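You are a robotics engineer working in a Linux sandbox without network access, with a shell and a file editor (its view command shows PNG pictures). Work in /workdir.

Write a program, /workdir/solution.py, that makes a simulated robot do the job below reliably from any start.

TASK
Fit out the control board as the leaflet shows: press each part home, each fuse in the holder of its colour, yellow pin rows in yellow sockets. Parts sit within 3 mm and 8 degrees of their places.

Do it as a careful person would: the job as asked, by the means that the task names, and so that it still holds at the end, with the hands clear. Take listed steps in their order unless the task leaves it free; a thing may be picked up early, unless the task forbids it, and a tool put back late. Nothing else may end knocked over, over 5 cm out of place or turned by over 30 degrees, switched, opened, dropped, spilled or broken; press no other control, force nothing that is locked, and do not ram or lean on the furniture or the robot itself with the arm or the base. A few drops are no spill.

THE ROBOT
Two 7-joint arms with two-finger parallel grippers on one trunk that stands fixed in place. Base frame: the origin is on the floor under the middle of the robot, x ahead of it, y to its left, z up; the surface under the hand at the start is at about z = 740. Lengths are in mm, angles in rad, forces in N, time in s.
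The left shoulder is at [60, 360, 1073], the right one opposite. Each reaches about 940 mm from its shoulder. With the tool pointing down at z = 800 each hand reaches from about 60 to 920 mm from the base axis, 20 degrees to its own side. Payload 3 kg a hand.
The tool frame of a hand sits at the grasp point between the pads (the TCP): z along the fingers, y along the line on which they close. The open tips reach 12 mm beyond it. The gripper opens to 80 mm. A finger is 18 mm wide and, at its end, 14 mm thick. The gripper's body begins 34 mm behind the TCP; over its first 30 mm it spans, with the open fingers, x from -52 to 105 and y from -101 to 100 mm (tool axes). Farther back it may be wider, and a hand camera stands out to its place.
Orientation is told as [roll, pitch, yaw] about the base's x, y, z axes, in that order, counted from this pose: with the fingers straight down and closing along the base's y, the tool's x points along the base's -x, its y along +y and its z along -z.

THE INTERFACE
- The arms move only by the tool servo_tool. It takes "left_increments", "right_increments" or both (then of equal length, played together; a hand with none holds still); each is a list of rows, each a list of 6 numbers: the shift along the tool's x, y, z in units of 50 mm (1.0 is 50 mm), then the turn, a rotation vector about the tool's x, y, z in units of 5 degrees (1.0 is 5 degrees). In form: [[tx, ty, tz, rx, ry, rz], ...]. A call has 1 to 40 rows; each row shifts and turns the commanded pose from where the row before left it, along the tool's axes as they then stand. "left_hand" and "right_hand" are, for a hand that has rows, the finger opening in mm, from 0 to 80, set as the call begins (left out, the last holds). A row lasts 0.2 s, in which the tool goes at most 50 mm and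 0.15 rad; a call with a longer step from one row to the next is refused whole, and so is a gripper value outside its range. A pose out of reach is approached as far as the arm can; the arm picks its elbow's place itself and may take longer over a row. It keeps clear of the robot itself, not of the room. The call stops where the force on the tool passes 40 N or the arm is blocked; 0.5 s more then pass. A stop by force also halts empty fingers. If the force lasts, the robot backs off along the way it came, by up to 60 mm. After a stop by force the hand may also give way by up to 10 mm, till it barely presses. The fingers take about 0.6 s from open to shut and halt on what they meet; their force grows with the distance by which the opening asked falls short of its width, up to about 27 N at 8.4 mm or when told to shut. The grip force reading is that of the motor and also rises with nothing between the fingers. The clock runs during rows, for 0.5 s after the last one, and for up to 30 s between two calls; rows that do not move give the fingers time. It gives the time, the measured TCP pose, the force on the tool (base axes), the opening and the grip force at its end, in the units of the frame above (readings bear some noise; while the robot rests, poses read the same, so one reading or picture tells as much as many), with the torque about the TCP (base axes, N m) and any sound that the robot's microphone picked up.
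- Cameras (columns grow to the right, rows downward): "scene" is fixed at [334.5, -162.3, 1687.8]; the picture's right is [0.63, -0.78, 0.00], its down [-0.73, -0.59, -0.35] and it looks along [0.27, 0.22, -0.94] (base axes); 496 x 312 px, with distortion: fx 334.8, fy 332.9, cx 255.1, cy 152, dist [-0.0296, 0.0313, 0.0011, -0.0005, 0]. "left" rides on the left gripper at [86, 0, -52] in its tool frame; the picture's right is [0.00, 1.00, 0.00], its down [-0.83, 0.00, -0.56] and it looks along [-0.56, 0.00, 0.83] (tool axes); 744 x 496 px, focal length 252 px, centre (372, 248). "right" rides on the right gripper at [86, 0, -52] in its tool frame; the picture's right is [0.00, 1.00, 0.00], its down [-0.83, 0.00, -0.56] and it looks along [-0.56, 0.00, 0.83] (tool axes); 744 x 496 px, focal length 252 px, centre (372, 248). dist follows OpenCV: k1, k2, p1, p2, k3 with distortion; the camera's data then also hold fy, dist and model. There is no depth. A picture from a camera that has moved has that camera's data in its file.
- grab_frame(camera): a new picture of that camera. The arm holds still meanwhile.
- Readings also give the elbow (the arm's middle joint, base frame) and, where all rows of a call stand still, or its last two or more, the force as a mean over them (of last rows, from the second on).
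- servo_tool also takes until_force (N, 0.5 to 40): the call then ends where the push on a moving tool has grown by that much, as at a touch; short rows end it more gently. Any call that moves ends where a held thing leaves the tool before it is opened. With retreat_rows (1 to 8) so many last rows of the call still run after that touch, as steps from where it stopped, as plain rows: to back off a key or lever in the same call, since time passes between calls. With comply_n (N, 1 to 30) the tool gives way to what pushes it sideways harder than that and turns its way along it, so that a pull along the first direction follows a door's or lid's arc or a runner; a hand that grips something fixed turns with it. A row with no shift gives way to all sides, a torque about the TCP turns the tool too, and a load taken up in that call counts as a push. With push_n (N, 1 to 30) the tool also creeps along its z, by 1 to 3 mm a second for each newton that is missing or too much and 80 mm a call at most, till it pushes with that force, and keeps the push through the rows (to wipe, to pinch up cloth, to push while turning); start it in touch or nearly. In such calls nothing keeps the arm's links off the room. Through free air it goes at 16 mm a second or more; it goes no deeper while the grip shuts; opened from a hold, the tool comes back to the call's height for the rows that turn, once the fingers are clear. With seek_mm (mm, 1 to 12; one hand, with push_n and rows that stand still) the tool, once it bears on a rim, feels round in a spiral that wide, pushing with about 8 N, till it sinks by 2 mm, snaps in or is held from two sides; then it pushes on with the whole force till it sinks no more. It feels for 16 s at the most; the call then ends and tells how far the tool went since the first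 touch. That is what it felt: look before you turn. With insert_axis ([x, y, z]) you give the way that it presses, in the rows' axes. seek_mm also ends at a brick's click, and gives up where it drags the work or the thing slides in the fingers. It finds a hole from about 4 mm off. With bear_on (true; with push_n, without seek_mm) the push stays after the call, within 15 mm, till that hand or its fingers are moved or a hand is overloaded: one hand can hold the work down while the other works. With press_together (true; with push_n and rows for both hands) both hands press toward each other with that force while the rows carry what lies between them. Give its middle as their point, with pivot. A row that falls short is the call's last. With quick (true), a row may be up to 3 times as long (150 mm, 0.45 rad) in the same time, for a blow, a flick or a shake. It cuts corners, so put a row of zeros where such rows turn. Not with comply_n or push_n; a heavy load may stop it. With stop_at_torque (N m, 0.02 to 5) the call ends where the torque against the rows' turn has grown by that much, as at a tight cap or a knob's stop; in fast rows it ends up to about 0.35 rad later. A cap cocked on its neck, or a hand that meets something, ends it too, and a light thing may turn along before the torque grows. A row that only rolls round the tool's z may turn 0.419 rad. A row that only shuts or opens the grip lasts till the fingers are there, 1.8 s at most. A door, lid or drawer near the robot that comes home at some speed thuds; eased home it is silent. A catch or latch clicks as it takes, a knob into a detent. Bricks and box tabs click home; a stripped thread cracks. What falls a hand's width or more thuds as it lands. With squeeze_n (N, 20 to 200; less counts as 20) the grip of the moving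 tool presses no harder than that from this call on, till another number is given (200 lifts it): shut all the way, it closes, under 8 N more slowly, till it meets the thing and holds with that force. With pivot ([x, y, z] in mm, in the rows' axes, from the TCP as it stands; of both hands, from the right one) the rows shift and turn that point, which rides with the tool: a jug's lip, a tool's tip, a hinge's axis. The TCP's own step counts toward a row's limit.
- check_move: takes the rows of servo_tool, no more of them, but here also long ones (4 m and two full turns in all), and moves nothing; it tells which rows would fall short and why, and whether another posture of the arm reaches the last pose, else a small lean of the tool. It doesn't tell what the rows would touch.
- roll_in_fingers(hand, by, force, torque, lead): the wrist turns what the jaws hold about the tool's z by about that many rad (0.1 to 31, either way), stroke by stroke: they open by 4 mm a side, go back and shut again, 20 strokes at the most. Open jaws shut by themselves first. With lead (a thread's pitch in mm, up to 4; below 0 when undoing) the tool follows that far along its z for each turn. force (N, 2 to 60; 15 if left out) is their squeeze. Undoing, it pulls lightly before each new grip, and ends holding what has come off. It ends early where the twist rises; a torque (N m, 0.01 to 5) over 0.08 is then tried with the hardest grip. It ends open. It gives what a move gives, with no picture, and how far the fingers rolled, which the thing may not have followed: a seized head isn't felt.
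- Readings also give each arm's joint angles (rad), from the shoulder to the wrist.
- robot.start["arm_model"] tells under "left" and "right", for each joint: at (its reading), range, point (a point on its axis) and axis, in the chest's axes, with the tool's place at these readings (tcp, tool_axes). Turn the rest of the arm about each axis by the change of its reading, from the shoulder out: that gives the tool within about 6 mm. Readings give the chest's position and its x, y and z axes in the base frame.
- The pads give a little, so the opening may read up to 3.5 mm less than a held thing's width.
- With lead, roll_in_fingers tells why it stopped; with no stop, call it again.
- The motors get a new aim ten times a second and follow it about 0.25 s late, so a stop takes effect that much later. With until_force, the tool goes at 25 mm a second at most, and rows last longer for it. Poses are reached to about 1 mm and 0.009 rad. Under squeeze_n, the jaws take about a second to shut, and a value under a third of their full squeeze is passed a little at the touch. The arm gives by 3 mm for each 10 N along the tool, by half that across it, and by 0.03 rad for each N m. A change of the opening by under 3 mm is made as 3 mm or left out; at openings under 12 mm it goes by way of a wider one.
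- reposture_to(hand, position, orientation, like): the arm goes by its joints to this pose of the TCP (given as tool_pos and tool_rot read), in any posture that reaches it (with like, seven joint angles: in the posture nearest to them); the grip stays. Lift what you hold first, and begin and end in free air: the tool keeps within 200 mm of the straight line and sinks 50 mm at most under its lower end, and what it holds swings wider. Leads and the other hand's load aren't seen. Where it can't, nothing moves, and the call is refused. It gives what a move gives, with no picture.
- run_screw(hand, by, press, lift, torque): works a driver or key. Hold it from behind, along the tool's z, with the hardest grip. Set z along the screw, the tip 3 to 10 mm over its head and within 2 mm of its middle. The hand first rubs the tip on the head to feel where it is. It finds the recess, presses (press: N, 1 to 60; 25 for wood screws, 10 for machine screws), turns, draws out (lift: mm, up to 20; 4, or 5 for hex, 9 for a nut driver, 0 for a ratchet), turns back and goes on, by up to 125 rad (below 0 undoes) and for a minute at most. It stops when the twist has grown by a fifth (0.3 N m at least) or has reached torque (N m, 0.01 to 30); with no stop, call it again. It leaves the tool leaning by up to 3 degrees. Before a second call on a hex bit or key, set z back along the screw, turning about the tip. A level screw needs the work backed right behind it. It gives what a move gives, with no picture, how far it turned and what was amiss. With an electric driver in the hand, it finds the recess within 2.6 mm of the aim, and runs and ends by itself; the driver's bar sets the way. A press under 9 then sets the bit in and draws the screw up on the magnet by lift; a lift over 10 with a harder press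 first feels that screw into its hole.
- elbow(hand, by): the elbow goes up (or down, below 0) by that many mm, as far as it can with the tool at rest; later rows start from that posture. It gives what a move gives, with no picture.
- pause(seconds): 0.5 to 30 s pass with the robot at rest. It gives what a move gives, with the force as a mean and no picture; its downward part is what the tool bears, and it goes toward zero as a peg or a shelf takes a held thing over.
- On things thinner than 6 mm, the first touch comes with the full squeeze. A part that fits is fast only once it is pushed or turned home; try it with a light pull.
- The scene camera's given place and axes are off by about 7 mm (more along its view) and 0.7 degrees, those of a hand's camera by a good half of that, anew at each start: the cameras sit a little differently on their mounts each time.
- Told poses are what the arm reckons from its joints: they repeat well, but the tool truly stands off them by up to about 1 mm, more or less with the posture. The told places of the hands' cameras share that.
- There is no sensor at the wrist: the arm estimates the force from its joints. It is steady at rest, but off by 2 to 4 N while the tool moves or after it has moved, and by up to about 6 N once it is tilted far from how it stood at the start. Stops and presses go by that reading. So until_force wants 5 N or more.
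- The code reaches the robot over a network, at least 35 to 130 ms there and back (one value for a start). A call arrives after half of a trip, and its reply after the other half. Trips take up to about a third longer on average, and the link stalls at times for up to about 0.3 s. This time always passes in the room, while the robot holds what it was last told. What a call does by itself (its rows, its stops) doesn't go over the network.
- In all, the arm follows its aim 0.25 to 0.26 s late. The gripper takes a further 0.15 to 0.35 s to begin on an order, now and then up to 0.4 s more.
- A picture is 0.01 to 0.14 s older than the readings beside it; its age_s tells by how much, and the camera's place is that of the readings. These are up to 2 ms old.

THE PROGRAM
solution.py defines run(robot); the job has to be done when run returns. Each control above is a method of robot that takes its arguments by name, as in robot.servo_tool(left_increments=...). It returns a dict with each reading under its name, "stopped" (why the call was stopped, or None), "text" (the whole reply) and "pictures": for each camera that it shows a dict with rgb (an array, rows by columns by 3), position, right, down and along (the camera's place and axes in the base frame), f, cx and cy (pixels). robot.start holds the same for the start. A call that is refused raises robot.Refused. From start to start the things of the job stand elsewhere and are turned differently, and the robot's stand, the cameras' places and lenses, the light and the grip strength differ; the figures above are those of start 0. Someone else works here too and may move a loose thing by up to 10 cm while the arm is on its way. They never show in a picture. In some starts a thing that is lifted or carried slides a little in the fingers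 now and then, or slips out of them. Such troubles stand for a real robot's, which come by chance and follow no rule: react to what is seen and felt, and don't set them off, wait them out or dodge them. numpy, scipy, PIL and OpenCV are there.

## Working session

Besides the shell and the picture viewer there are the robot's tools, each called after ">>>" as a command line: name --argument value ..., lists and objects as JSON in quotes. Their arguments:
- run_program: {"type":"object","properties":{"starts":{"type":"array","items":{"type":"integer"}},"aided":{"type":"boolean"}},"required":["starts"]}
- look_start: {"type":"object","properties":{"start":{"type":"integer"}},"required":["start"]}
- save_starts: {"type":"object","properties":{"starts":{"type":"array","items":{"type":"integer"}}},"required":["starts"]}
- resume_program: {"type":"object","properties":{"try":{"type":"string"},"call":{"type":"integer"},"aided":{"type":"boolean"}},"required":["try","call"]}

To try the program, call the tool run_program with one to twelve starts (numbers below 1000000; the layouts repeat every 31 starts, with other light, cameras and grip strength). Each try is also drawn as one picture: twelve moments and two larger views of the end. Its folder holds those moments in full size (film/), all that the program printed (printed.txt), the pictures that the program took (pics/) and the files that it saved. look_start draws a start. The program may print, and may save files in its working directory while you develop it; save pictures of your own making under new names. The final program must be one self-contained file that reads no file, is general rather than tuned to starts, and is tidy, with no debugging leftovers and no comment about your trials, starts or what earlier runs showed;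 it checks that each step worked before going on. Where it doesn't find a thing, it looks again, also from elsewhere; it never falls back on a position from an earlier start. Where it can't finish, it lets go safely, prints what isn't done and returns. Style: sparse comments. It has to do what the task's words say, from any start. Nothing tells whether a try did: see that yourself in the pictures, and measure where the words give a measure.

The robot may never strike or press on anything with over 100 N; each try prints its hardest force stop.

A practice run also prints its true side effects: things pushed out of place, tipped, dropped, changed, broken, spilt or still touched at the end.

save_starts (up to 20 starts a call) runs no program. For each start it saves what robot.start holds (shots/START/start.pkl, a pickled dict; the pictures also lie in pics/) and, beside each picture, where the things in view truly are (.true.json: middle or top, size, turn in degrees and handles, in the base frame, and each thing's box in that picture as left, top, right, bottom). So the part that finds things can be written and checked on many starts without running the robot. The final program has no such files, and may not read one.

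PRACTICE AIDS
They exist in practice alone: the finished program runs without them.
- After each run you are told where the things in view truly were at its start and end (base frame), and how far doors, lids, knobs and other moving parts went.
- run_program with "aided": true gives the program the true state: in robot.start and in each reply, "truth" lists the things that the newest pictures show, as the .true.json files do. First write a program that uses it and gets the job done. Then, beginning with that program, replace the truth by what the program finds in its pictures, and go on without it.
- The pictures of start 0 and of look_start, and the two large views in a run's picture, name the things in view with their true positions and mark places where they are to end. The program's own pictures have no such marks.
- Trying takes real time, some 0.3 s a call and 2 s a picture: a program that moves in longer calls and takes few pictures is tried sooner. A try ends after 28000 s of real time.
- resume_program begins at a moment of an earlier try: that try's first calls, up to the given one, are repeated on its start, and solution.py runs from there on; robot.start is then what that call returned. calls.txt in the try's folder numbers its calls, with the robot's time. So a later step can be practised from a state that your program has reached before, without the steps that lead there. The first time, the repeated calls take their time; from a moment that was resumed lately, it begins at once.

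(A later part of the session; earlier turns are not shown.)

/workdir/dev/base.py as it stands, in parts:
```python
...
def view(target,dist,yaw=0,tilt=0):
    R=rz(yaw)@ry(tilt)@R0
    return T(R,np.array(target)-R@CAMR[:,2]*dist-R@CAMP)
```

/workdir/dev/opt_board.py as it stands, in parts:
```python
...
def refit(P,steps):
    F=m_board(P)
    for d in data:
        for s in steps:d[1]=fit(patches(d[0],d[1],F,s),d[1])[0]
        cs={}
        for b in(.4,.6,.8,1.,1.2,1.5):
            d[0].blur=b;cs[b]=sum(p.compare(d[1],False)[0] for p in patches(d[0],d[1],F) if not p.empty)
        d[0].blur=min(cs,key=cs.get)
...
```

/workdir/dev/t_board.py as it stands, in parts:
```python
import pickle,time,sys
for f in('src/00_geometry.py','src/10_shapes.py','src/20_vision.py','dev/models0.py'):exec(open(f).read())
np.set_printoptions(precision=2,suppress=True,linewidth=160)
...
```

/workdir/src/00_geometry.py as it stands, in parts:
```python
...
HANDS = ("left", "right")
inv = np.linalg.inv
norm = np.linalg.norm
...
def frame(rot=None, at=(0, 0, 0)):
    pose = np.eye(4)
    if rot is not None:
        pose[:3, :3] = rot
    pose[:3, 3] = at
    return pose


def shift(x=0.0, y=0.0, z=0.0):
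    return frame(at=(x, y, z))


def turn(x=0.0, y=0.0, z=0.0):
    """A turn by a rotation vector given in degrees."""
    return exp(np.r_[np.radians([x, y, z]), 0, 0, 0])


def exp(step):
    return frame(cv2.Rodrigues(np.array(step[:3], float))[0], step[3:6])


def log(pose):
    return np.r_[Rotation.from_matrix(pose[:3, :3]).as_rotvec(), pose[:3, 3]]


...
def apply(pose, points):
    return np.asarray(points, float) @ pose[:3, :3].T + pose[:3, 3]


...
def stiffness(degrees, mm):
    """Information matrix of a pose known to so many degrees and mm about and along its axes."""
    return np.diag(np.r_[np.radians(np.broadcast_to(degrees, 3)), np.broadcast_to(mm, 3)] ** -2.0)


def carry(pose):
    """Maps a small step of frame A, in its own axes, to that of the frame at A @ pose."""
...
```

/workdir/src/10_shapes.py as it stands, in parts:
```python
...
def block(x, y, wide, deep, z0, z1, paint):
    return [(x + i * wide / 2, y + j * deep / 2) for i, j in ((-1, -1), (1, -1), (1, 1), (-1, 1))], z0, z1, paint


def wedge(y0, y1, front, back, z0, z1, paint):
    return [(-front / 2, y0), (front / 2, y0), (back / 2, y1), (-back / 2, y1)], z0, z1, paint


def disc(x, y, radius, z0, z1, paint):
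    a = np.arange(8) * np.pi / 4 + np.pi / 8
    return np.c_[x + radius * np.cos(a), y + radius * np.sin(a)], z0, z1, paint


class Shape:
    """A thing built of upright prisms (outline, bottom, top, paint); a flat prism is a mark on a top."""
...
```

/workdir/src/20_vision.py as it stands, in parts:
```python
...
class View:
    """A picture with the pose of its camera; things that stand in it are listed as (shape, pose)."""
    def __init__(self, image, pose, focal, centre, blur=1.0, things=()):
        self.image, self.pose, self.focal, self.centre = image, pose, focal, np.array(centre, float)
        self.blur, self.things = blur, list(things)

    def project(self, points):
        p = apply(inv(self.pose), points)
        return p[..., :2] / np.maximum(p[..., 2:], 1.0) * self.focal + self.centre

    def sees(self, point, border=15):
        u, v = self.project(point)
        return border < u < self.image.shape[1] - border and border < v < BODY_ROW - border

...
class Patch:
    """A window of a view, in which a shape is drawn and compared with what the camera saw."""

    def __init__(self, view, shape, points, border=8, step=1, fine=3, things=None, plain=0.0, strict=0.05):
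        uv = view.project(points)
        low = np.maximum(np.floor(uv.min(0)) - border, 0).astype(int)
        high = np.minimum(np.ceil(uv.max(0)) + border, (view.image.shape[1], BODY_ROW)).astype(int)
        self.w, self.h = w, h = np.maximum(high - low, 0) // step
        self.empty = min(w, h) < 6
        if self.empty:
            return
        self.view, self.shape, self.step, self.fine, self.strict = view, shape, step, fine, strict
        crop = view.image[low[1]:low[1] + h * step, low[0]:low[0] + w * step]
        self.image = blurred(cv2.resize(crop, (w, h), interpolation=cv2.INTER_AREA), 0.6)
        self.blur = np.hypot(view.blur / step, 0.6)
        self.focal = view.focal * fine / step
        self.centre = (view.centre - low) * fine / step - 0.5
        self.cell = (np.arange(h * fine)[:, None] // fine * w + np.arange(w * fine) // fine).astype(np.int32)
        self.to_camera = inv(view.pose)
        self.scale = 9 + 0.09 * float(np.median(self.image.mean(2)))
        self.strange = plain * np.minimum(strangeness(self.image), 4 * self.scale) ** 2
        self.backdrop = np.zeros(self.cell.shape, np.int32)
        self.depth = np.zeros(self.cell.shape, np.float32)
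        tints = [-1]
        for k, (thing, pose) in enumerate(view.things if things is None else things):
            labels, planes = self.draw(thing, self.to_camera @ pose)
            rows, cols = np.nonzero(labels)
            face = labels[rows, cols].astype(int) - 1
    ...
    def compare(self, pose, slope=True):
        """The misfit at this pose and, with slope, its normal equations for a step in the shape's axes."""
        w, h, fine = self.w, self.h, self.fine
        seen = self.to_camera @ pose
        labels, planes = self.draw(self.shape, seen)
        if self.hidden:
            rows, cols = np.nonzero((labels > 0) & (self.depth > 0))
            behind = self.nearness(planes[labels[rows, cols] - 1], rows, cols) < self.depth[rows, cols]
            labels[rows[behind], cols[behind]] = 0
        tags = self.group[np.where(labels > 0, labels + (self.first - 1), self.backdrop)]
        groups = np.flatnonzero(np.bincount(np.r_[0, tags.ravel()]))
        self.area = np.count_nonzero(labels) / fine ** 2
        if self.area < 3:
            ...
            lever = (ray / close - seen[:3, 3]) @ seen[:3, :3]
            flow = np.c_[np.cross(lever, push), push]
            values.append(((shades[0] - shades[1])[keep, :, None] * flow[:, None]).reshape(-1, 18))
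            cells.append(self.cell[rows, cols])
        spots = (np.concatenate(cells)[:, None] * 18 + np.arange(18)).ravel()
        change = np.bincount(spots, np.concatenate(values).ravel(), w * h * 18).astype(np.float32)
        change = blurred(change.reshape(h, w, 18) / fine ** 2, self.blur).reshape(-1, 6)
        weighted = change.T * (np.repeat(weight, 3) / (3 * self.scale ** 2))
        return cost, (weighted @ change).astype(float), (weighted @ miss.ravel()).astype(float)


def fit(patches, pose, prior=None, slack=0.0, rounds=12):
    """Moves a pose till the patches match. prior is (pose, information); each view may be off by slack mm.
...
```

>>> run_program --starts '[0,5,13]' --aided true

```text
start 0: the program ran to its end; ended at 111 s after 95 calls; force stops 0; side effects: none; picture: runs/012_start0/film.png
truly, at the start (base frame, mm): stepper driver middle [733.0, 238.0, 750.0], turned 35.0 degrees; stepper driver middle [711.0, -18.0, 761.0], turned -130.0 degrees; stepper driver middle [741.0, 278.0, 747.0], turned 27.0 degrees; stepper driver middle [700.0, 106.0, 761.0], turned -142.0 degrees; radio module middle [683.0, 392.0, 747.0], turned -38.0 degrees; display module middle [646.0, 199.0, 762.0], turned 84.0 degrees; red blade fuse middle [724.0, -58.0, 742.0], turned 121.0 degrees; blue blade fuse middle [541.0, -142.0, 756.0], turned 109.0 degrees; heater relay middle [574.0, -187.0, 762.0], turned 134.0 degrees; terminal plug middle [658.0, -234.0, 746.0], turned 108.0 degrees; terminal plug middle [496.0, 189.0, 760.0], turned -176.0 degrees; terminal plug middle [510.0, -238.0, 746.0], turned 33.0 degrees; teal t-shirt middle [592.0, -433.0, 784.0], its own corners (two of the hem, then the upper outer ends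) [[601.0, -527.0, 743.0], [573.0, -423.0, 742.0], [721.0, -514.0, 752.0], [533.0, -502.0, 741.0]], the middle of its top edge [625.0, -323.0, 745.0], 12% lying open; control board middle [605.0, 60.0, 765.0], turned -90.0 degrees; control kit board middle [605.0, 60.0, 753.0], turned -90.0 degrees
truly, at the end (base frame, mm): stepper driver middle [733.0, 238.0, 750.0], turned 35.0 degrees; stepper driver middle [741.0, 278.0, 747.0], turned 27.0 degrees; stepper driver middle [700.0, 106.0, 761.0], turned -142.0 degrees; radio module middle [683.0, 392.0, 747.0], turned -38.0 degrees; display module middle [646.0, 199.0, 762.0], turned 84.0 degrees; blue blade fuse middle [541.0, -142.0, 756.0], turned 109.0 degrees; heater relay middle [574.0, -187.0, 762.0], turned 134.0 degrees; terminal plug middle [658.0, -234.0, 746.0], turned 108.0 degrees; terminal plug middle [496.0, 189.0, 760.0], turned -176.0 degrees; terminal plug middle [510.0, -238.0, 746.0], turned 33.0 degrees; control board middle [605.0, 60.0, 765.0], turned -90.0 degrees; control kit board middle [605.0, 60.0, 753.0], turned -90.0 degrees; teal t-shirt middle [592.0, -433.0, 784.0], its own corners (two of the hem, then the upper outer ends) [[601.0, -527.0, 743.0], [573.0, -423.0, 742.0], [721.0, -514.0, 752.0], [533.0, -502.0, 741.0]], the middle of its top edge [625.0, -323.0, 745.0], 12% lying open; controller leaflet middle [891.0, 83.0, 873.0], turned -90.0 degrees
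no board [637.56  20.17 814.58]
no board [646.75  60.63 813.77]
no board [625.33  96.47 823.77]
[] [] 46 39

start 5: the program ran to its end; ended at 108 s after 97 calls; force stops 0; side effects: none; picture: runs/012_start5/film.png
truly, at the start (base frame, mm): stepper driver middle [654.0, 275.0, 761.0], turned -51.0 degrees; stepper driver middle [785.0, -67.0, 751.0], turned -3.0 degrees; stepper driver middle [786.0, 215.0, 751.0], turned 8.0 degrees; stepper driver middle [792.0, 244.0, 747.0], turned -75.0 degrees; radio module middle [786.0, 100.0, 747.0], turned -72.0 degrees; display module middle [660.0, -106.0, 761.0], turned -175.0 degrees; red blade fuse middle [806.0, 13.0, 742.0], turned -108.0 degrees; blue blade fuse middle [549.0, -202.0, 756.0], turned -21.0 degrees; heater relay middle [626.0, -201.0, 762.0], turned 44.0 degrees; terminal plug middle [615.0, -164.0, 760.0], turned -147.0 degrees; terminal plug middle [548.0, 130.0, 760.0], turned -41.0 degrees; terminal plug middle [723.0, -155.0, 760.0], turned 14.0 degrees; control board middle [655.0, 10.0, 765.0], turned -90.0 degrees; control kit board middle [655.0, 10.0, 753.0], turned -90.0 degrees; teal t-shirt middle [642.0, -483.0, 784.0], its own corners (two of the hem, then the upper outer ends) [[650.0, -577.0, 743.0], [623.0, -473.0, 742.0], [771.0, -564.0, 752.0], [583.0, -552.0, 741.0]], the middle of its top edge [675.0, -373.0, 745.0], 12% lying open
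truly, at the end (base frame, mm): stepper driver middle [654.0, 275.0, 761.0], turned -51.0 degrees; stepper driver middle [785.0, -67.0, 751.0], turned -3.0 degrees; stepper driver middle [786.0, 215.0, 751.0], turned 8.0 degrees; stepper driver middle [792.0, 244.0, 747.0], turned -75.0 degrees; radio module middle [786.0, 100.0, 747.0], turned -72.0 degrees; display module middle [660.0, -106.0, 761.0], turned -175.0 degrees; red blade fuse middle [806.0, 13.0, 742.0], turned -108.0 degrees; blue blade fuse middle [549.0, -202.0, 756.0], turned -21.0 degrees; heater relay middle [626.0, -201.0, 762.0], turned 44.0 degrees; terminal plug middle [615.0, -164.0, 760.0], turned -147.0 degrees; terminal plug middle [548.0, 130.0, 760.0], turned -41.0 degrees; terminal plug middle [723.0, -155.0, 760.0], turned 14.0 degrees; control board middle [655.0, 10.0, 765.0], turned -90.0 degrees; control kit board middle [655.0, 10.0, 753.0], turned -90.0 degrees; teal t-shirt middle [642.0, -483.0, 784.0], its own corners (two of the hem, then the upper outer ends) [[650.0, -577.0, 743.0], [623.0, -473.0, 742.0], [771.0, -564.0, 752.0], [583.0, -552.0, 741.0]], the middle of its top edge [675.0, -373.0, 745.0], 12% lying open; controller leaflet middle [927.0, -9.0, 873.0], turned -95.0 degrees
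no board [697.73   8.92 812.32]
no board [687.62 -30.56 814.03]
no board [696.41  10.47 814.35]
no board [675.3   46.1  824.35]
[] [] 49 38

start 13: the program ran to its end; ended at 106 s after 102 calls; force stops 0; side effects: none; picture: runs/012_start13/film.png
truly, at the start (base frame, mm): stepper driver middle [735.0, 145.0, 747.0], turned 85.0 degrees; stepper driver middle [758.0, 69.0, 750.0], turned -13.0 degrees; stepper driver middle [627.0, 212.0, 761.0], turned -93.0 degrees; stepper driver middle [756.0, 175.0, 747.0], turned -54.0 degrees; radio module middle [742.0, 226.0, 747.0], turned -2.0 degrees; display module middle [600.0, 95.0, 765.0], turned -90.0 degrees; red blade fuse middle [727.0, 0.0, 742.0], turned 71.0 degrees; blue blade fuse middle [503.0, -188.0, 756.0], turned 73.0 degrees; heater relay middle [594.0, -160.0, 762.0], turned -79.0 degrees; terminal plug middle [509.0, -4.0, 760.0], turned -21.0 degrees; terminal plug middle [693.0, -308.0, 760.0], turned -99.0 degrees; terminal plug middle [576.0, -208.0, 760.0], turned 38.0 degrees; control board middle [605.0, -40.0, 765.0], turned -90.0 degrees; control kit board middle [605.0, -40.0, 753.0], turned -90.0 degrees; controller leaflet middle [900.0, -53.0, 873.0], turned -87.0 degrees; teal t-shirt middle [592.0, -533.0, 784.0], its own corners (two of the hem, then the upper outer ends) [[600.0, -627.0, 743.0], [573.0, -523.0, 742.0], [721.0, -614.0, 752.0], [533.0, -602.0, 741.0]], the middle of its top edge [625.0, -423.0, 745.0], 12% lying open
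truly, at the end (base frame, mm): stepper driver middle [735.0, 145.0, 747.0], turned 85.0 degrees; stepper driver middle [758.0, 69.0, 750.0], turned -13.0 degrees; stepper driver middle [627.0, 212.0, 761.0], turned -93.0 degrees; stepper driver middle [756.0, 175.0, 747.0], turned -54.0 degrees; radio module middle [742.0, 226.0, 747.0], turned -2.0 degrees; display module middle [600.0, 95.0, 765.0], turned -90.0 degrees; red blade fuse middle [727.0, 0.0, 742.0], turned 71.0 degrees; blue blade fuse middle [503.0, -188.0, 756.0], turned 73.0 degrees; heater relay middle [594.0, -160.0, 762.0], turned -79.0 degrees; terminal plug middle [509.0, -4.0, 760.0], turned -21.0 degrees; terminal plug middle [693.0, -308.0, 760.0], turned -99.0 degrees; terminal plug middle [576.0, -208.0, 760.0], turned 38.0 degrees; control board middle [605.0, -40.0, 765.0], turned -90.0 degrees; control kit board middle [605.0, -40.0, 753.0], turned -90.0 degrees; teal t-shirt middle [592.0, -533.0, 784.0], its own corners (two of the hem, then the upper outer ends) [[600.0, -627.0, 743.0], [573.0, -523.0, 742.0], [721.0, -614.0, 752.0], [533.0, -602.0, 741.0]], the middle of its top edge [625.0, -423.0, 745.0], 12% lying open; controller leaflet middle [900.0, -53.0, 873.0], turned -87.0 degrees
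no board [647.91 -39.96 812.57]
no board [638.62 -80.   814.24]
[] [] 52 40
```

```bash
cd /workdir
python - <<'E'
import pickle,cv2,numpy as np
o=[]
for s,idx in((0,(0,2)),(5,(1,3)),(13,(0,2))):
    L=[p for p in pickle.load(open(f'runs/012_start{s}/log.pkl','rb')) if p['tag']=='finger']
    o.append(np.hstack([cv2.resize(L[idx[0]]['im'][300:460,210:400,::-1],None,fx=2.6,fy=2.6,interpolation=cv2.INTER_CUBIC),cv2.resize(L[5+idx[1]]['im'][300:460,260:480,::-1],None,fx=2.6,fy=2.6,interpolation=cv2.INTER_CUBIC)]))
    print([p['width'] for p in L])
cv2.imwrite('v/a.png',np.vstack(o))
E
```

```text
[50.0, 25.9, 11.9, 0.0, 79.9, 50.0, 25.9, 11.9, 0.0, 79.9]
[50.0, 26.0, 12.0, 0.0, 79.6, 50.0, 26.0, 12.0, 0.0, 80.0]
[49.9, 25.9, 12.0, 0.0, 80.0, 49.9, 25.9, 12.0, 0.0, 79.7]
```

View /workdir/v/a.png

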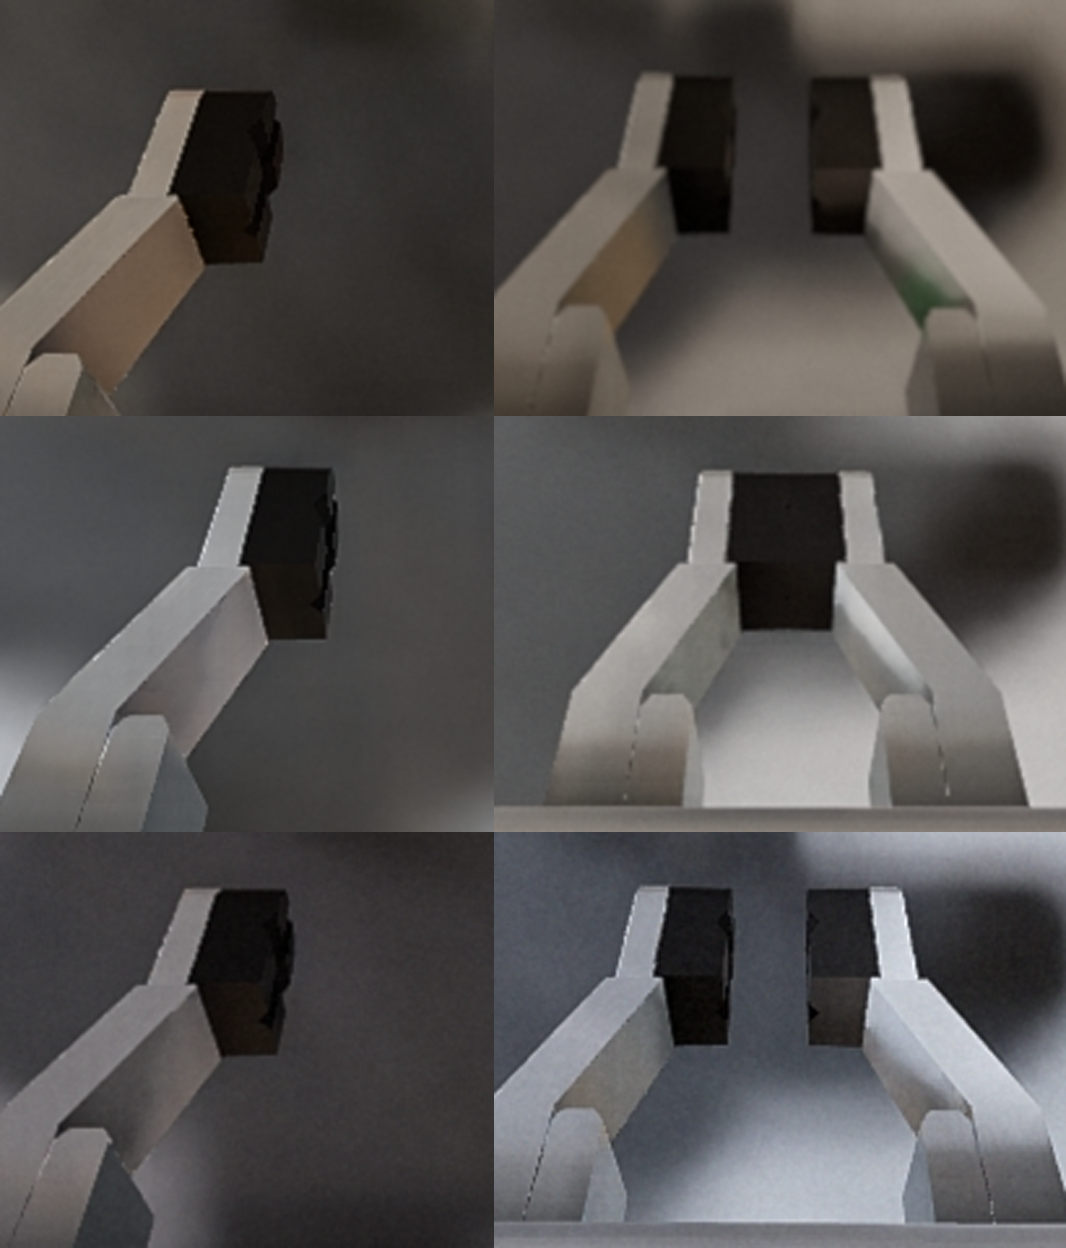

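```bash
cd /workdir && python - <<'E'
p='src/20_vision.py';s=open(p).read()
s=s.replace("def __init__(self, view, shape, points, border=8, step=1, fine=3, things=None, plain=0.0, strict=0.05):","def __init__(self, view, shape, points, border=8, step=1, fine=3, things=None, plain=0.0, strict=0.05, lead=None):")
s=s.replace("        self.to_camera = inv(view.pose)\n","        self.to_camera, self.lead = inv(view.pose), np.eye(4) if lead is None else lead\n")
s=s.replace("        seen = self.to_camera @ pose\n","        seen = self.to_camera @ pose @ self.lead\n")
s=s.replace("        return cost, (weighted @ change).astype(float), (weighted @ miss.ravel()).astype(float)\n","        link = carry(self.lead)\n        return cost, link.T @ (weighted @ change) @ link, link.T @ (weighted @ miss.ravel())\n")
open(p,'w').write(s)
E
cat > src/15_models.py <<'E'


# ---------------------------------------------------------------- the things of the job
# A part's origin lies in the plane on which it seats, with its pins below; a socket's lies in its top.

def headers(half, y, count):
    prisms = []
    for x, paint in ((-half, "yellow"), (half, "black")):
        prisms.append(block(x, y, 2.54, count * 2.54, 0, 2.5, paint))
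        prisms += [block(x, y + (k - (count - 1) / 2) * 2.54, 0.7, 0.7, -6.0, 0, "gold") for k in range(count)]
    return prisms


def driver(low=2.5, high=4.1, foot=4.6, root=7.1, wide=9.0, deep=14.0, fin=1.0):
    return headers(6.35, 0, 8) + [block(0, 0, 15.2, 20.3, low, high, "white"), block(0, 0, wide, deep, foot, root, "navy")] + [
        block(0, k * (deep - fin), wide, fin, root, 16.0, "navy") for k in np.linspace(-1, 1, 6) / 2]


def radio(low=2.5, high=4.1, half=8.89, y=-2.0):
    return headers(half, y, 8) + [
        block(0, 0, 21.0, 26.0, low, high, "purple"), block(0, -3.5, 14.0, 16.0, high, 7.6, "steel"),
        block(-half, y, 2.4, 20.0, high, high, "yellow"), block(0, 9.0, 14.0, 5.0, high, high, "copper")]


def display(low=2.5, high=4.1, half=16.51, top=8.0):
    return headers(half, 0, 4) + [
        block(0, 0, 37.0, 26.0, low, high, "wine"), block(0, 0, 29.0, 22.0, high, top, "white"),
        block(-half, 0, 2.4, 10.0, high, high, "yellow"), block(0, 0, 25.0, 18.0, top, top, "screen")]


def fuse(paint, lip=10.5):
    return [block(side * 4.65, 0, 5.2, 0.65, -6.8, 0, "steel") for side in (-1, 1)] + [
        block(0, 0, 19.0, 4.0, 0, lip, paint), block(0, 0, 19.1, 5.1, lip, 12.3, paint)]


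def relay(wide=7.0, thick=0.9, long=10.0):
    return [block(-5.5, 0, wide, thick, -long, 0, "gold"), block(5.5, 0, thick, wide, -long, 0, "gold"),
            block(0, 0, 23.0, 15.5, 0, 23.0, "grey")]


def plug(top=13.5):
    return [wedge(-3.5, 3.5, 13.0, 8.0, -8.0, 0, "green"), block(0, 0, 15.0, 12.0, 0, top, "green")] + [
        disc(side * 3.6, 0, 2.2, top, top + 0.5, "steel") for side in (-1, 1)]


def strips(half, y, count):
    return [prism for x, paint in ((-half, "yellow"), (half, "black")) for prism in (
        block(x, y, 3.74, count * 2.54 + 0.8, -STRIP, 0, paint), block(x, y, 1.73, count * 2.54 - 0.9, 0, 0, paint + " slot"))]


def holder(paint):
    return [block(0, 0, 18.77, 8.4, -HOLDER, 0, paint)] + [
        block(side * 4.67, 0, 6.85, 2.2, 0, 0, paint + " slot") for side in (-1, 1)]


def relay_socket(x=5.5, long=14.32, wide=8.95, slot=7.64, slit=2.1):
    return [block(-x / 1 + (2 * x - wide / 2 - long / 2) / 2, 0, 2 * x - wide / 2 + long / 2, wide, -BASE, 0, "ivory"),
            block(x, 0, wide, long, -BASE, 0, "ivory"),
            block(-x, 0, slot, slit, 0, 0, "ivory slot"), block(x, 0, slit, slot, 0, 0, "ivory slot")]


def plug_socket(outer=5.5, inner=3.52):
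    return [wedge(-outer, outer, 20.03, 13.25, -SHROUD, 0, "mint"), wedge(-inner, inner, 14.57, 10.03, 0, 0, "mint slot")]


def finger(pad=9.5, back=14.5, root=-5.0, knee=-21.0, outer=26.0, inner=19.0, half=9.0):
    """Its x is the tool's y from the pad's face, its y the tool's z."""
    return [([(0, root), (pad, root), (pad, 12.0), (0, 12.0)], -8.9, 8.9, "pad"),
            ([(pad, root), (back, root), (14.0, 12.0), (pad, 12.0)], -half, half, "finger"),
            ([(inner, knee), (outer, knee), (15.5, root), (9.0, root)], -half, half, "finger"),
            ([(inner, -34), (outer, -34), (outer, knee), (inner, knee)], -half, half, "finger"),
            ([(12.0, -34), (inner, -34), (inner, knee), (13.0, knee)], -half, half, "finger")]


STRIP, HOLDER, BASE, SHROUD = 7.59, 8.71, 9.67, 8.22
FINGER = Shape(finger())
PARTS = {"driver": driver(), "radio": radio(), "red fuse": fuse("red"), "blue fuse": fuse("blue"), "relay": relay(),
         "display": display(), "plug": plug()}

# The seats in the leaflet's order, on the board whose origin is the middle of its top face.
SEATS = [("driver", strips(6.35, 0, 8), (-60 + 29 * k, 32, STRIP)) for k in range(4)] + [
    ("radio", strips(8.89, -2, 8), (59.96, 32.04, STRIP)),
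    ("red fuse", holder("red"), (-21.25, -2.43, HOLDER)), ("blue fuse", holder("blue"), (11.99, -2.43, HOLDER)),
    ("relay", relay_socket(), (-57.92, -2.39, BASE)), ("display", strips(16.51, 0, 4), (54.02, -21.82, STRIP))] + [
    ("plug", plug_socket(), (-62.22 + 29 * k, -37.74, SHROUD)) for k in range(3)]
MARKS = [(Shape(prisms), shift(*at)) for _, prisms, at in SEATS]
MARKS += [(Shape([block(0, 0, 11.81, 11.81, 0, 0.67, "slate")]), shift(19.82, -43.97))]
MARKS += [(Shape([disc(0, 0, 2.48, 0, 1.03, "white")]), shift(x * 76.1, y * 50.87)) for x in (-1, 1) for y in (-1, 1)]


def fingers(width):
    """The two fingers as things in the tool's frame."""
    return [(FINGER, turn(z=yaw) @ shift(y=width / 2) @ frame(np.eye(3)[:, [1, 2, 0]])) for yaw in (0, 180)]
E
cat > src/55_calibrate.py <<'E'


# ---------------------------------------------------------------- the board and the cameras

def board_patches(view, board, marks, step=1):
    patches = []
    for shape, lead in marks:
        pose = board @ lead
        if view.sees(apply(pose, shape.centre)):
            near = [(s, board @ p) for s, p in marks if p is not lead and norm(p[:3, 3] - lead[:3, 3]) < 42]
            patches.append(Patch(view, shape, apply(pose, shape.verts), 6 * step, step, 4 if step == 1 else 2,
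                                 near + view.things, strict=0.05 if step == 1 else 0.5, lead=lead))
    return [patch for patch in patches if not patch.empty]


def finger_patches(view, tool, width, step=1, things=()):
    corners = list(product((0, 19), (-11, 12), (-9, 9)))
    pair = fingers(width)
    return [Patch(view, shape, apply(tool @ lead, corners), 5 * step, step, 4 if step == 1 else 2,
                  [(shape, tool @ pair[1 - k][1]), *things][width > 20:], strict=0.05 if step == 1 else 0.5, lead=lead)
            for k, (shape, lead) in enumerate(pair)]


def whitener(information, degrees, mm):
    """Weights for the error of a pose measured in pictures, which is never below the given floor."""
    spread = 9 * inv(information + stiffness(30, 100)) + inv(stiffness(degrees, mm))
    return np.linalg.cholesky(inv(spread)).T
E
cat > dev/common.py <<'E'
import pickle,time,sys,glob,os,re
from multiprocessing import Pool
for _f in sorted(glob.glob('/workdir/src/*.py')):exec(compile(open(_f).read(),_f,'exec'))
np.set_printoptions(precision=2,suppress=True,linewidth=170)
def dg(v):return np.r_[np.degrees(v[:3]),v[3:6]]
def show(ps,pose,sc=3):
    out=[]
    for p in ps:
        if p.empty:continue
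        p.compare(pose)
        if p.area<3:continue
        im=p.image;m=p.miss.reshape(im.shape)
        out.append(cv2.resize(np.clip(np.vstack([im,im-m,128+2*m]),0,255).astype('u1')[...,::-1],None,fx=sc,fy=sc,interpolation=cv2.INTER_CUBIC))
    return hcat(out)
def hcat(out):
    h=max(o.shape[0] for o in out)
    return np.hstack([np.pad(o,((0,h-len(o)),(0,2),(0,0))) for o in out])
def vcat(out):
    h=max(o.shape[1] for o in out)
    return np.vstack([np.pad(o,((0,2),(0,h-o.shape[1]),(0,0))) for o in out])
NAME={'stepper driver':'driver','radio module':'radio','display module':'display','red blade fuse':'red fuse','blue blade fuse':'blue fuse','heater relay':'relay','terminal plug':'plug'}
MODELS='/workdir/src/15_models.py'
def literals(text,a,b):
    i,j=text.index(a),text.index(b)
    return [m for m in re.finditer(r'(?<![\w.])\d+\.\d+',text) if i<=m.start()<j and m.group() not in('2.54','6.35','8.89','16.51')]
def tune(a,b,cost,refit,rounds=5,h=.3,skip=()):
    """tunes the float literals of the models file between the texts a and b"""
    global _one
    text=open(MODELS).read();ms=[m for k,m in enumerate(literals(text,a,b)) if k not in skip];x=np.array([float(m.group()) for m in ms]);x0=x.copy()
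    def made(x):
        t=text
        for m,v in list(zip(ms,x))[::-1]:t=t[:m.start()]+(repr(round(float(v),2)) if v>=0 else '(%r)'%round(float(v),2))+t[m.end():]
        return t
    def _one(k):
        c=[]
        for e in(-h,h):
            y=x.copy();y[k]+=e;exec(made(y),globals());c.append(cost())
        cur=c[0]+c[1]-2*c0
        return np.clip((c[0]-c[1])/2/cur*h,-.6,.6) if cur>0 else .4*np.sign(c[0]-c[1])*(abs(c[0]-c[1])>1e-3*c0)
    for it in range(rounds):
        exec(made(x),globals());refit();c0=cost();print(round(c0),end=' ',flush=True)
        with Pool(2) as pool:x=x+.7*np.array(pool.map(_one,range(len(x))))
    exec(made(x),globals());refit();open(MODELS,'w').write(made(x));print(round(cost()),[(a,round(float(b),2)) for a,b in zip(x0.tolist(),x) if abs(a-b)>.08])
E
cat > dev/t_cal.py <<'E'
exec(open('dev/common.py').read())
cams=[]
for s in(0,5,13):
    L=pickle.load(open(f'runs/012_start{s}/log.pkl','rb'))
    for h in HANDS:
        ps=[p for p in L if p['hand']==h];cams.append(dict(ps=ps,mount=ps[0]['mount'],told=ps[0]['mount'],B=shift(*ps[0]['c'][:2],765.6)@turn(z=-90),blur=.8,name=f'{s}{h}'))
def vw(c,p,own=False):
    v=View(p['im'].astype('f4'),c['mount'] if own else p['tool']@c['mount'],p['f'],(372,248),c['blur'])
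    if not own:v.things=[(s,p['tool']@l) for s,l in fingers(p['width'])]
    return v
def calib(c,steps,usef,zprior=True,pr=False):
    Z=[]
    for p in c['ps']:
        if p['tag']=='board':
            v=vw(c,p);B=v.pose@p['Z'] if 'Z' in p else c['B']
            for s in steps:B,cost,H=fit(board_patches(v,B,MARKS,s),B)
            p['Z']=inv(v.pose)@B;Z.append((p['tool'],p['Z'],whitener(H,.1,.3)))
    F=None
    if usef:
        X=np.eye(4)
        for s in(3,2,1):X,cost,H=fit([q for p in c['ps'] if p['tag']=='finger' for q in finger_patches(vw(c,p,True),X,p['width'],s)],X,(np.eye(4),stiffness(1,5)))
        F=inv(c['mount'])@X;W=whitener(H,.3,.1);c['F']=F
    B0=shift(*c['B'][:2,3],765.6)@turn(z=-90)
    def f(x):
        M=c['told']@exp(x[:6]);B=B0@exp(x[6:])
        r=[w@log(inv(T@M@z)@B) for T,z,w in Z]
        return np.r_[np.ravel(r),x[:6]/np.r_[[.007]*3,[4]*3],x[6:8]/.0007,x[11]/(.3 if zprior else 30),W@log(inv(M@F)) if usef>1 else []]
    x=least_squares(f,np.zeros(12),loss='soft_l1').x;c['mount']=c['told']@exp(x[:6]);c['B']=B0@exp(x[6:])
    if pr:print(c['name'],dg(x),c['B'][:3,3],'res',abs(np.array([dg(log(inv(T@c['mount']@z)@c['B'])) for T,z,w in Z])).mean(0),*(['fing',dg(log(c['mount']@F))] if usef else []))
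if __name__=='__main__':
    for c in cams:
        calib(c,(4,4,2,1),0)
        p=[p for p in c['ps'] if p['tag']=='board'][1];cs={}
        for b in(.3,.45,.6,.8,1.,1.2,1.5):
            c['blur']=b;v=vw(c,p);cs[b]=sum(q.compare(v.pose@p['Z'],False)[0] for q in board_patches(v,v.pose@p['Z'],MARKS))
        c['blur']=min(cs,key=cs.get);print(c['blur'],end=' ');calib(c,(1,),1,pr=True)
    pickle.dump(cams,open('dev/cams.pkl','wb'))
    cv2.imwrite('v/a.png',hcat([show(finger_patches(vw(c,c['ps'][k],True),np.eye(4),c['ps'][k]['width'])[:1],np.eye(4),2.4) for c in cams[::2] for k in(0,2)]))
E
export OMP_NUM_THREADS=1; time python dev/t_cal.py
```

```text
0.6 0left [ 0.1   0.04 -0.44 -2.99 -3.05  2.4 ] [604.01  60.09 765.99] res [0.46 0.49 0.13 0.32 0.31 0.83] fing [ 0.36  0.92 -0.73 -0.78  1.17  0.65]
1.0 0right [-0.33  0.33 -0.17  1.24 -3.93 -5.97] [605.03  59.03 766.05] res [2.02 1.52 0.2  0.43 0.64 2.53] fing [-0.46  1.92  0.29 -1.22 -0.88  0.12]
0.6 5left [ 0.12 -0.26 -0.21  0.33  2.96  2.7 ] [653.54  10.83 765.88] res [0.16 0.1  0.05 0.14 0.24 0.14] fing [-0.    1.08  0.32 -0.11  1.13  0.25]
0.6 5right [ 0.21  0.11 -0.15 -0.36  0.04 -6.25] [655.82   9.34 765.69] res [1.01 1.08 0.08 0.21 0.19 1.57] fing [ 0.33  1.54  0.45 -2.24 -0.39  0.9 ]
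0.3 13left [ 0.38 -0.26  1.24 -3.67  1.76  0.04] [603.4  -40.72 765.72] res [1.22 1.68 0.64 0.55 0.68 1.62] fing [-0.16  0.87  1.27 -0.26 -0.45  1.14]
0.45 13right [ 0.3  -0.06 -0.24  2.95  0.85 -6.66] [605.66 -40.23 765.81] res [0.85 0.87 0.1  0.17 0.21 1.51] fing [-0.19  1.74  0.27 -1.41  0.86 -0.21]
real	0m51.525s
user	0m50.845s
sys	0m0.527s
```

View /workdir/v/a.png

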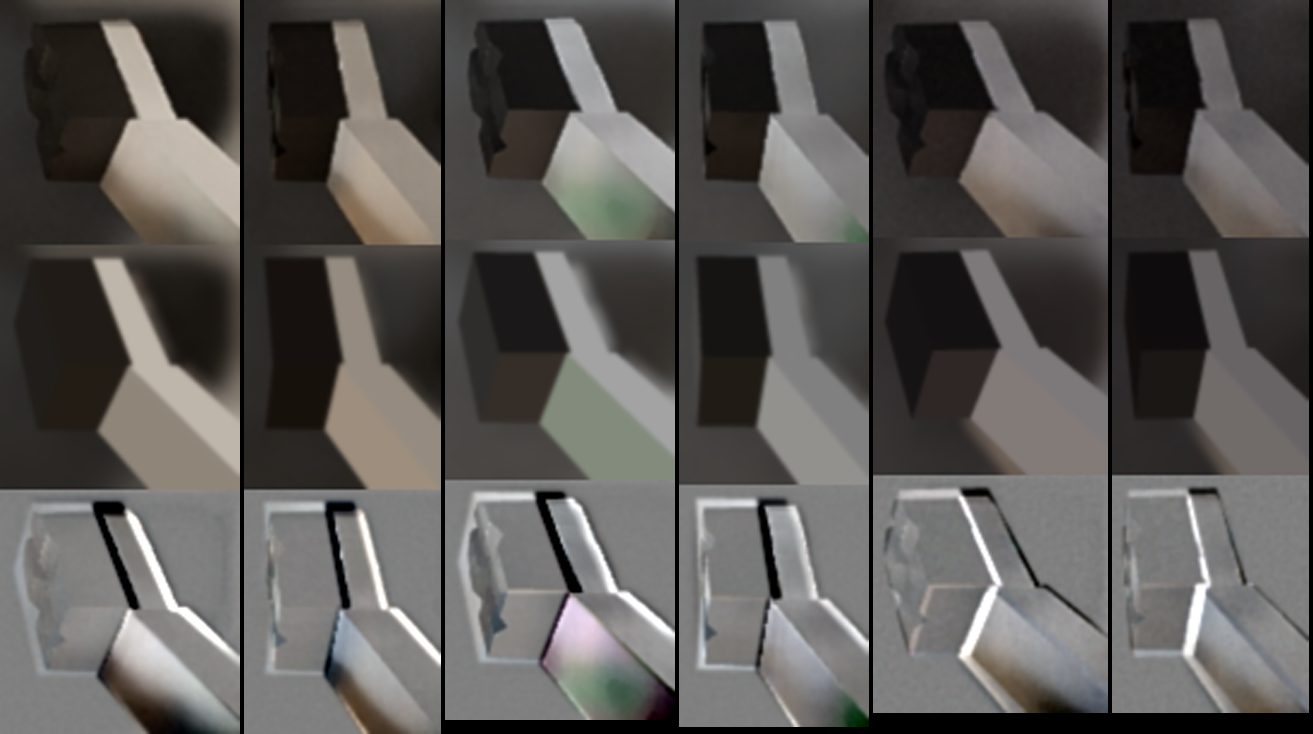

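```bash
cd /workdir && cat > dev/t_cal2.py <<'E'
exec(open('dev/t_cal.py').read().split("if __name__")[0])
cams=pickle.load(open('dev/cams.pkl','rb'))
def re1(k,steps=(2,1),usef=0):
    c=cams[k]
    for p in c['ps']:p.pop('Z',None)
    calib(c,steps,usef,pr=True);return c
with Pool(2) as pool:cams=pool.map(re1,range(6))
V=[[vw(c,p),p] for c in cams[1:4] for p in c['ps'] if p['tag']=='board'][::2]
def refit():
    global PS
    PS=[]
    for v,p in V:
        B=fit(board_patches(v,v.pose@p['Z'],MARKS),v.pose@p['Z'],rounds=4)[0];p['Z']=inv(v.pose)@B
    globals()['M0']=MARKS;globals()['C0']={}
def cost():
    t=0
    for k,(s,l) in enumerate(MARKS):
        same=np.allclose(s.verts,M0[k][0].verts) and np.allclose(l,M0[k][1])
        if same and k in C0:t+=C0[k];continue
        c=0
        for v,p in V:
            B=v.pose@p['Z'];pts=apply(B@M0[k][1],M0[k][0].verts)
            if v.sees(pts.mean(0)):
                q=Patch(v,s,pts,6,1,4,[(a,B@b) for j,(a,b) in enumerate(M0) if j!=k and norm(b[:3,3]-l[:3,3])<42]+v.things,lead=l)
                if not q.empty:c+=q.compare(B,False)[0]%1e9
        if same:C0[k]=c
        t+=c
    return t
tune('STRIP, HOLDER','def fingers(',cost,refit,5)
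tune('def strips','def finger(',cost,refit,3)
with Pool(2) as pool:cams=pool.map(re1,range(6))
pickle.dump(cams,open('dev/cams.pkl','wb'))
E
export OMP_NUM_THREADS=1; time python -u dev/t_cal2.py
```

```text
0right [-0.07  0.31 -0.57  1.04 -3.51 -5.89] [605.18  58.83 765.72] res [0.2  0.22 0.05 0.15 0.09 0.12]
0left [ 0.21 -0.15 -0.23 -2.58 -2.67  1.89] [604.11  60.13 766.17] res [0.14 0.15 0.06 0.21 0.27 0.28]
5left [ 0.14 -0.24 -0.2   0.28  3.02  2.7 ] [653.54  10.84 765.92] res [0.12 0.09 0.05 0.14 0.24 0.12]
5right [ 0.16  0.08 -0.13 -0.36  0.   -6.34] [655.89   9.24 765.72] res [0.17 0.11 0.05 0.09 0.12 0.19]
13left [ 0.33 -0.14  0.05 -4.15  1.72 -0.37] [603.48 -40.76 765.91] res [0.23 0.14 0.05 0.09 0.19 0.17]
13right [ 0.24 -0.15 -0.2   3.11  0.76 -6.68] [605.75 -40.32 765.81] res [0.15 0.1  0.09 0.1  0.15 0.34]
203847 200035 198976 198902 198851 198742 [(8.71, 9.1), (9.67, 9.85), (8.22, 7.84), (21.25, 21.17), (2.43, 2.65), (11.99, 11.84), (2.43, 2.75), (57.92, 57.7), (2.39, 2.56), (54.02, 53.91), (37.74, 37.56), (11.81, 11.09), (0.67, 0.46), (43.97, 43.87), (2.48, 2.61), (76.1, 75.89)]
198734 196395 195878 195884 [(3.74, 3.9), (0.8, 1.11), (1.73, 1.61), (0.9, 0.69), (18.77, 18.94), (8.4, 8.24), (6.85, 6.51), (2.2, 1.86), (14.32, 14.13), (7.64, 7.44), (2.1, 1.93), (5.5, 5.26), (20.03, 19.8), (13.25, 12.97), (14.57, 14.46), (10.03, 9.74)]
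0right [-0.05  0.31 -0.63  1.05 -3.49 -5.57] [605.15  58.85 765.68] res [0.22 0.19 0.05 0.17 0.08 0.12]
0left [ 0.17 -0.24 -0.13 -2.32 -2.83  2.2 ] [604.09  60.13 766.1 ] res [0.19 0.13 0.04 0.22 0.25 0.28]
5right [ 0.16  0.11 -0.36 -0.45 -0.01 -6.04] [655.85   9.25 765.69] res [0.17 0.09 0.03 0.08 0.09 0.19]
5left [ 0.18 -0.32 -0.14  0.49  3.06  2.99] [653.53  10.83 765.88] res [0.12 0.11 0.04 0.13 0.23 0.13]
13left [ 0.42 -0.2   0.06 -3.96  1.93 -0.09] [603.45 -40.75 765.89] res [0.2  0.17 0.04 0.09 0.18 0.14]
13right [ 0.2  -0.11 -0.29  3.    0.62 -6.34] [605.74 -40.3  765.75] res [0.16 0.09 0.07 0.11 0.12 0.32]
real	0m52.443s
user	1m18.407s
sys	0m1.187s
```

```bash
cd /workdir && python - <<'E'
p='src/15_models.py';s=open(p).read()
a=s.index('def finger(');b=s.index('STRIP, HOLDER')
s=s[:a]+'''def finger(pad=9.5, root=-5.0, tip=11.5, knee=-21.0, outer=26.0, inner=19.0, half=8.8, wide=9.5):
    """Its x is the tool's y from the pad's face, its y the tool's z."""
    return [([(0.3, root), (pad, root), (pad, tip), (0.3, tip)], -half, half, "pad"),
            ([(pad, root), (14.5, root), (14.0, tip), (pad, tip)], -half, half, "finger"),
            ([(inner, knee), (outer, knee), (15.5, root), (9.0, root)], -wide, wide, "finger"),
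            ([(inner, -34), (outer, -34), (outer, knee), (inner, knee)], -wide, wide, "finger"),
            ([(12, -34), (inner, -34), (inner, knee), (13, knee)], -wide, wide, "finger")]


'''+s[b:]
open(p,'w').write(s)
E
cat > dev/t_cal3.py <<'E'
exec(open('dev/t_cal.py').read().split("if __name__")[0])
cams=pickle.load(open('dev/cams.pkl','rb'))
V=[(c,[(vw(c,p,True),p['width']) for p in c['ps'] if p['tag']=='finger']) for c in cams]
X=[np.eye(4)]*6
def refit():
    for k,(c,vs) in enumerate(V):X[k]=fit([q for v,w in vs for q in finger_patches(v,np.eye(4),w)],X[k],rounds=5)[0]
    m=exp(np.mean([log(x) for x in X],0))
    for k in range(6):X[k]=X[k]@inv(m)
def cost():return sum(q.compare(X[k],False)[0] for k,(c,vs) in enumerate(V) for v,w in vs[::2] for q in finger_patches(v,np.eye(4),w))
tune('def finger(','STRIP, HOLDER',cost,refit,9)
for k in range(6):print(dg(log(fit([q for v,w in V[k][1] for q in finger_patches(v,np.eye(4),w)],X[k])[0])),[dg(log(fit(finger_patches(v,np.eye(4),w),X[k],(X[k],stiffness(.05,5)))[0]))[3:] for v,w in V[k][1][:3]])
cv2.imwrite('v/a.png',hcat([show(finger_patches(v,np.eye(4),w)[:1],X[k],2.4) for k in(0,2,4) for v,w in V[k][1][:3:2]]))
for c in cams:calib(c,(1,),2,False,pr=True)
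E
export OMP_NUM_THREADS=1; time python -u dev/t_cal3.py
```

```text
186475 150126 131586 122790 120528 120129 120182 120325 120900 120855 [(9.5, 9.4), (5.0, 5.09), (11.5, 10.44), (21.0, 22.23), (26.0, 26.21), (19.0, 17.86), (8.8, 8.18), (9.5, 8.16), (0.3, -0.14), (0.3, -0.53), (14.5, 14.86), (14.0, 14.46), (15.5, 16.02), (9.0, 7.91)]
[-0.05 -1.01 -0.28  0.03  1.12 -0.13] [array([ 0.1 ,  1.16, -0.05]), array([ 0.04,  1.12, -0.01]), array([-0.12,  1.12,  0.11])]
[-0.2  -1.18 -0.33 -0.45 -0.76  0.23] [array([-0.49, -0.8 ,  0.24]), array([-0.28, -0.7 ,  0.34]), array([-0.23, -0.71,  0.33])]
[-0.1  -1.27 -0.05  0.75  1.14 -0.03] [array([0.83, 1.14, 0.02]), array([0.65, 1.14, 0.1 ]), array([0.62, 1.12, 0.13])]
[ 0.   -1.11 -0.37 -1.17 -0.38  0.4 ] [array([-1.17, -0.41,  0.33]), array([-1.12, -0.38,  0.48]), array([-1.36, -0.35,  0.73])]
[-0.05 -1.32 -0.04  0.75  0.16  0.42] [array([0.82, 0.15, 0.41]), array([0.79, 0.18, 0.43]), array([0.5 , 0.18, 0.66])]
[-0.2  -1.15 -0.11 -0.52  0.82 -0.52] [array([-0.42,  0.83, -0.57]), array([-0.39,  0.86, -0.49]), array([-0.83,  0.87, -0.16])]
0left [ 0.18 -0.27  0.1  -2.48 -2.84  2.29] [604.17  60.06 766.07] res [0.18 0.15 0.04 0.31 0.25 0.27] fing [-0.11 -1.26 -0.12  0.01  0.73 -0.03]
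0right [-0.11  0.28 -0.72  1.28 -3.69 -5.91] [605.13  58.89 765.99] res [0.24 0.16 0.05 0.22 0.13 0.12] fing [-0.11 -1.23 -0.36 -0.17 -0.51 -0.02]
5left [ 0.24 -0.34  0.04  0.29  3.44  3.17] [653.67  10.75 765.81] res [0.09 0.15 0.04 0.28 0.22 0.14] fing [-0.16 -1.3   0.11  0.41  0.79  0.  ]
5right [ 0.13  0.09 -0.4  -0.26 -0.09 -6.55] [655.81   9.28 766.19] res [0.2  0.08 0.03 0.18 0.12 0.19] fing [ 0.   -1.01 -0.41 -0.84 -0.19 -0.03]
13left [ 0.53 -0.22  0.17 -3.98  2.47 -0.38] [603.46 -40.72 766.28] res [0.14 0.22 0.04 0.12 0.19 0.15] fing [-0.1  -1.28  0.06  0.52  0.04  0.01]
13right [ 0.17 -0.11 -0.2   2.84  0.25 -6.02] [605.67 -40.37 765.4 ] res [0.17 0.1  0.07 0.18 0.19 0.3 ] fing [-0.26 -1.18 -0.03 -0.44  0.58 -0.08]
real	0m48.917s
user	1m3.434s
sys	0m1.489s
```

```bash
cd /workdir && sed -i 's/(-0.14)/0/; s/(-0.53)/0/' src/15_models.py && python - <<'E'
p='dev/t_cal3.py';s=open(p).read()
s=s.replace("X[k],rounds=5)","X[k],(X[k],stiffness(.001,3)),rounds=5)").replace("for q in finger_patches(v,np.eye(4),w)],X[k])[0]","for q in finger_patches(v,np.eye(4),w)],X[k],(X[k],stiffness(.001,3)))[0]").replace(",refit,9)",",refit,6)")
s=s.replace("for c in cams:calib(c,(1,),2,False,pr=True)","")
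open(p,'w').write(s)
E
export OMP_NUM_THREADS=1; python -u dev/t_cal3.py | cut -c1-250
cat > dev/t_nest.py <<'E'
exec(open('dev/t_cal.py').read().split("if __name__")[0])
cams=pickle.load(open('dev/cams.pkl','rb'))
def ortho(v,B,z,x0,x1,y0,y1,s):
    X,Y=np.meshgrid(np.arange(x0,x1,s),np.arange(y1,y0,-s));uv=v.project(apply(B,np.stack([X,Y,0*X+z],-1))).astype('f4')
    return cv2.remap(v.image,uv[...,0]-.5,uv[...,1]-.5,cv2.INTER_CUBIC)
if __name__=='__main__':
  o=[]
  for c,x0 in((cams[0],-280),(cams[3],80)):
    ps=[p for p in c['ps'] if p['tag']=='nest'];r=[]
    for p in ps[:1]+ps[1:2]:
        im=np.clip(ortho(vw(c,p),c['B'],-11.7,x0,x0+200,-120,120,.3)*1.2,0,255).astype('u1')[...,::-1].copy()
        for x in range(x0,x0+200,20):cv2.putText(im,str(x),(int((x-x0)/.3),12),0,.4,(0,0,255));im[14:22,int((x-x0)/.3)]=(0,0,255)
        for y in range(-100,120,20):cv2.putText(im,str(y),(0,int((120-y)/.3)),0,.4,(0,0,255));im[int((120-y)/.3),28:36]=(0,0,255)
        r.append(im)
    o.append(r[0])
  cv2.imwrite('v/b.png',hcat(o))
E
python dev/t_nest.py
```

```text
121495 121615 121556 121904 121555 121800 121600 [(10.44, 10.34), (26.21, 26.09), (17.86, 17.95), (8.18, 8.31), (8.16, 8.04), (16.02, 16.15)]
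[ 0.01 -0.   -0.01  0.03  1.14 -0.01] [array([0.05, 1.16, 0.  ]), array([ 0.01,  1.11, -0.01]), array([-0.13,  1.12,  0.08])]
[-0.   -0.   -0.   -0.46 -0.72  0.32] [array([-0.56, -0.76,  0.34]), array([-0.3 , -0.69,  0.36]), array([-0.19, -0.71,  0.3 ])]
[ 0.   -0.    0.    0.73  1.14  0.08] [array([0.79, 1.14, 0.06]), array([0.62, 1.14, 0.15]), array([0.61, 1.13, 0.15])]
[ 0.    0.   -0.   -1.25 -0.34  0.47] [array([-1.2 , -0.39,  0.36]), array([-1.22, -0.39,  0.55]), array([-1.41, -0.36,  0.74])]
[-0.   -0.    0.    0.7   0.15  0.51] [array([0.75, 0.16, 0.48]), array([0.77, 0.16, 0.48]), array([0.45, 0.19, 0.69])]
[-0.01 -0.    0.   -0.54  0.84 -0.43] [array([-0.5 ,  0.85, -0.51]), array([-0.42,  0.87, -0.46]), array([-0.79,  0.87, -0.19])]
```

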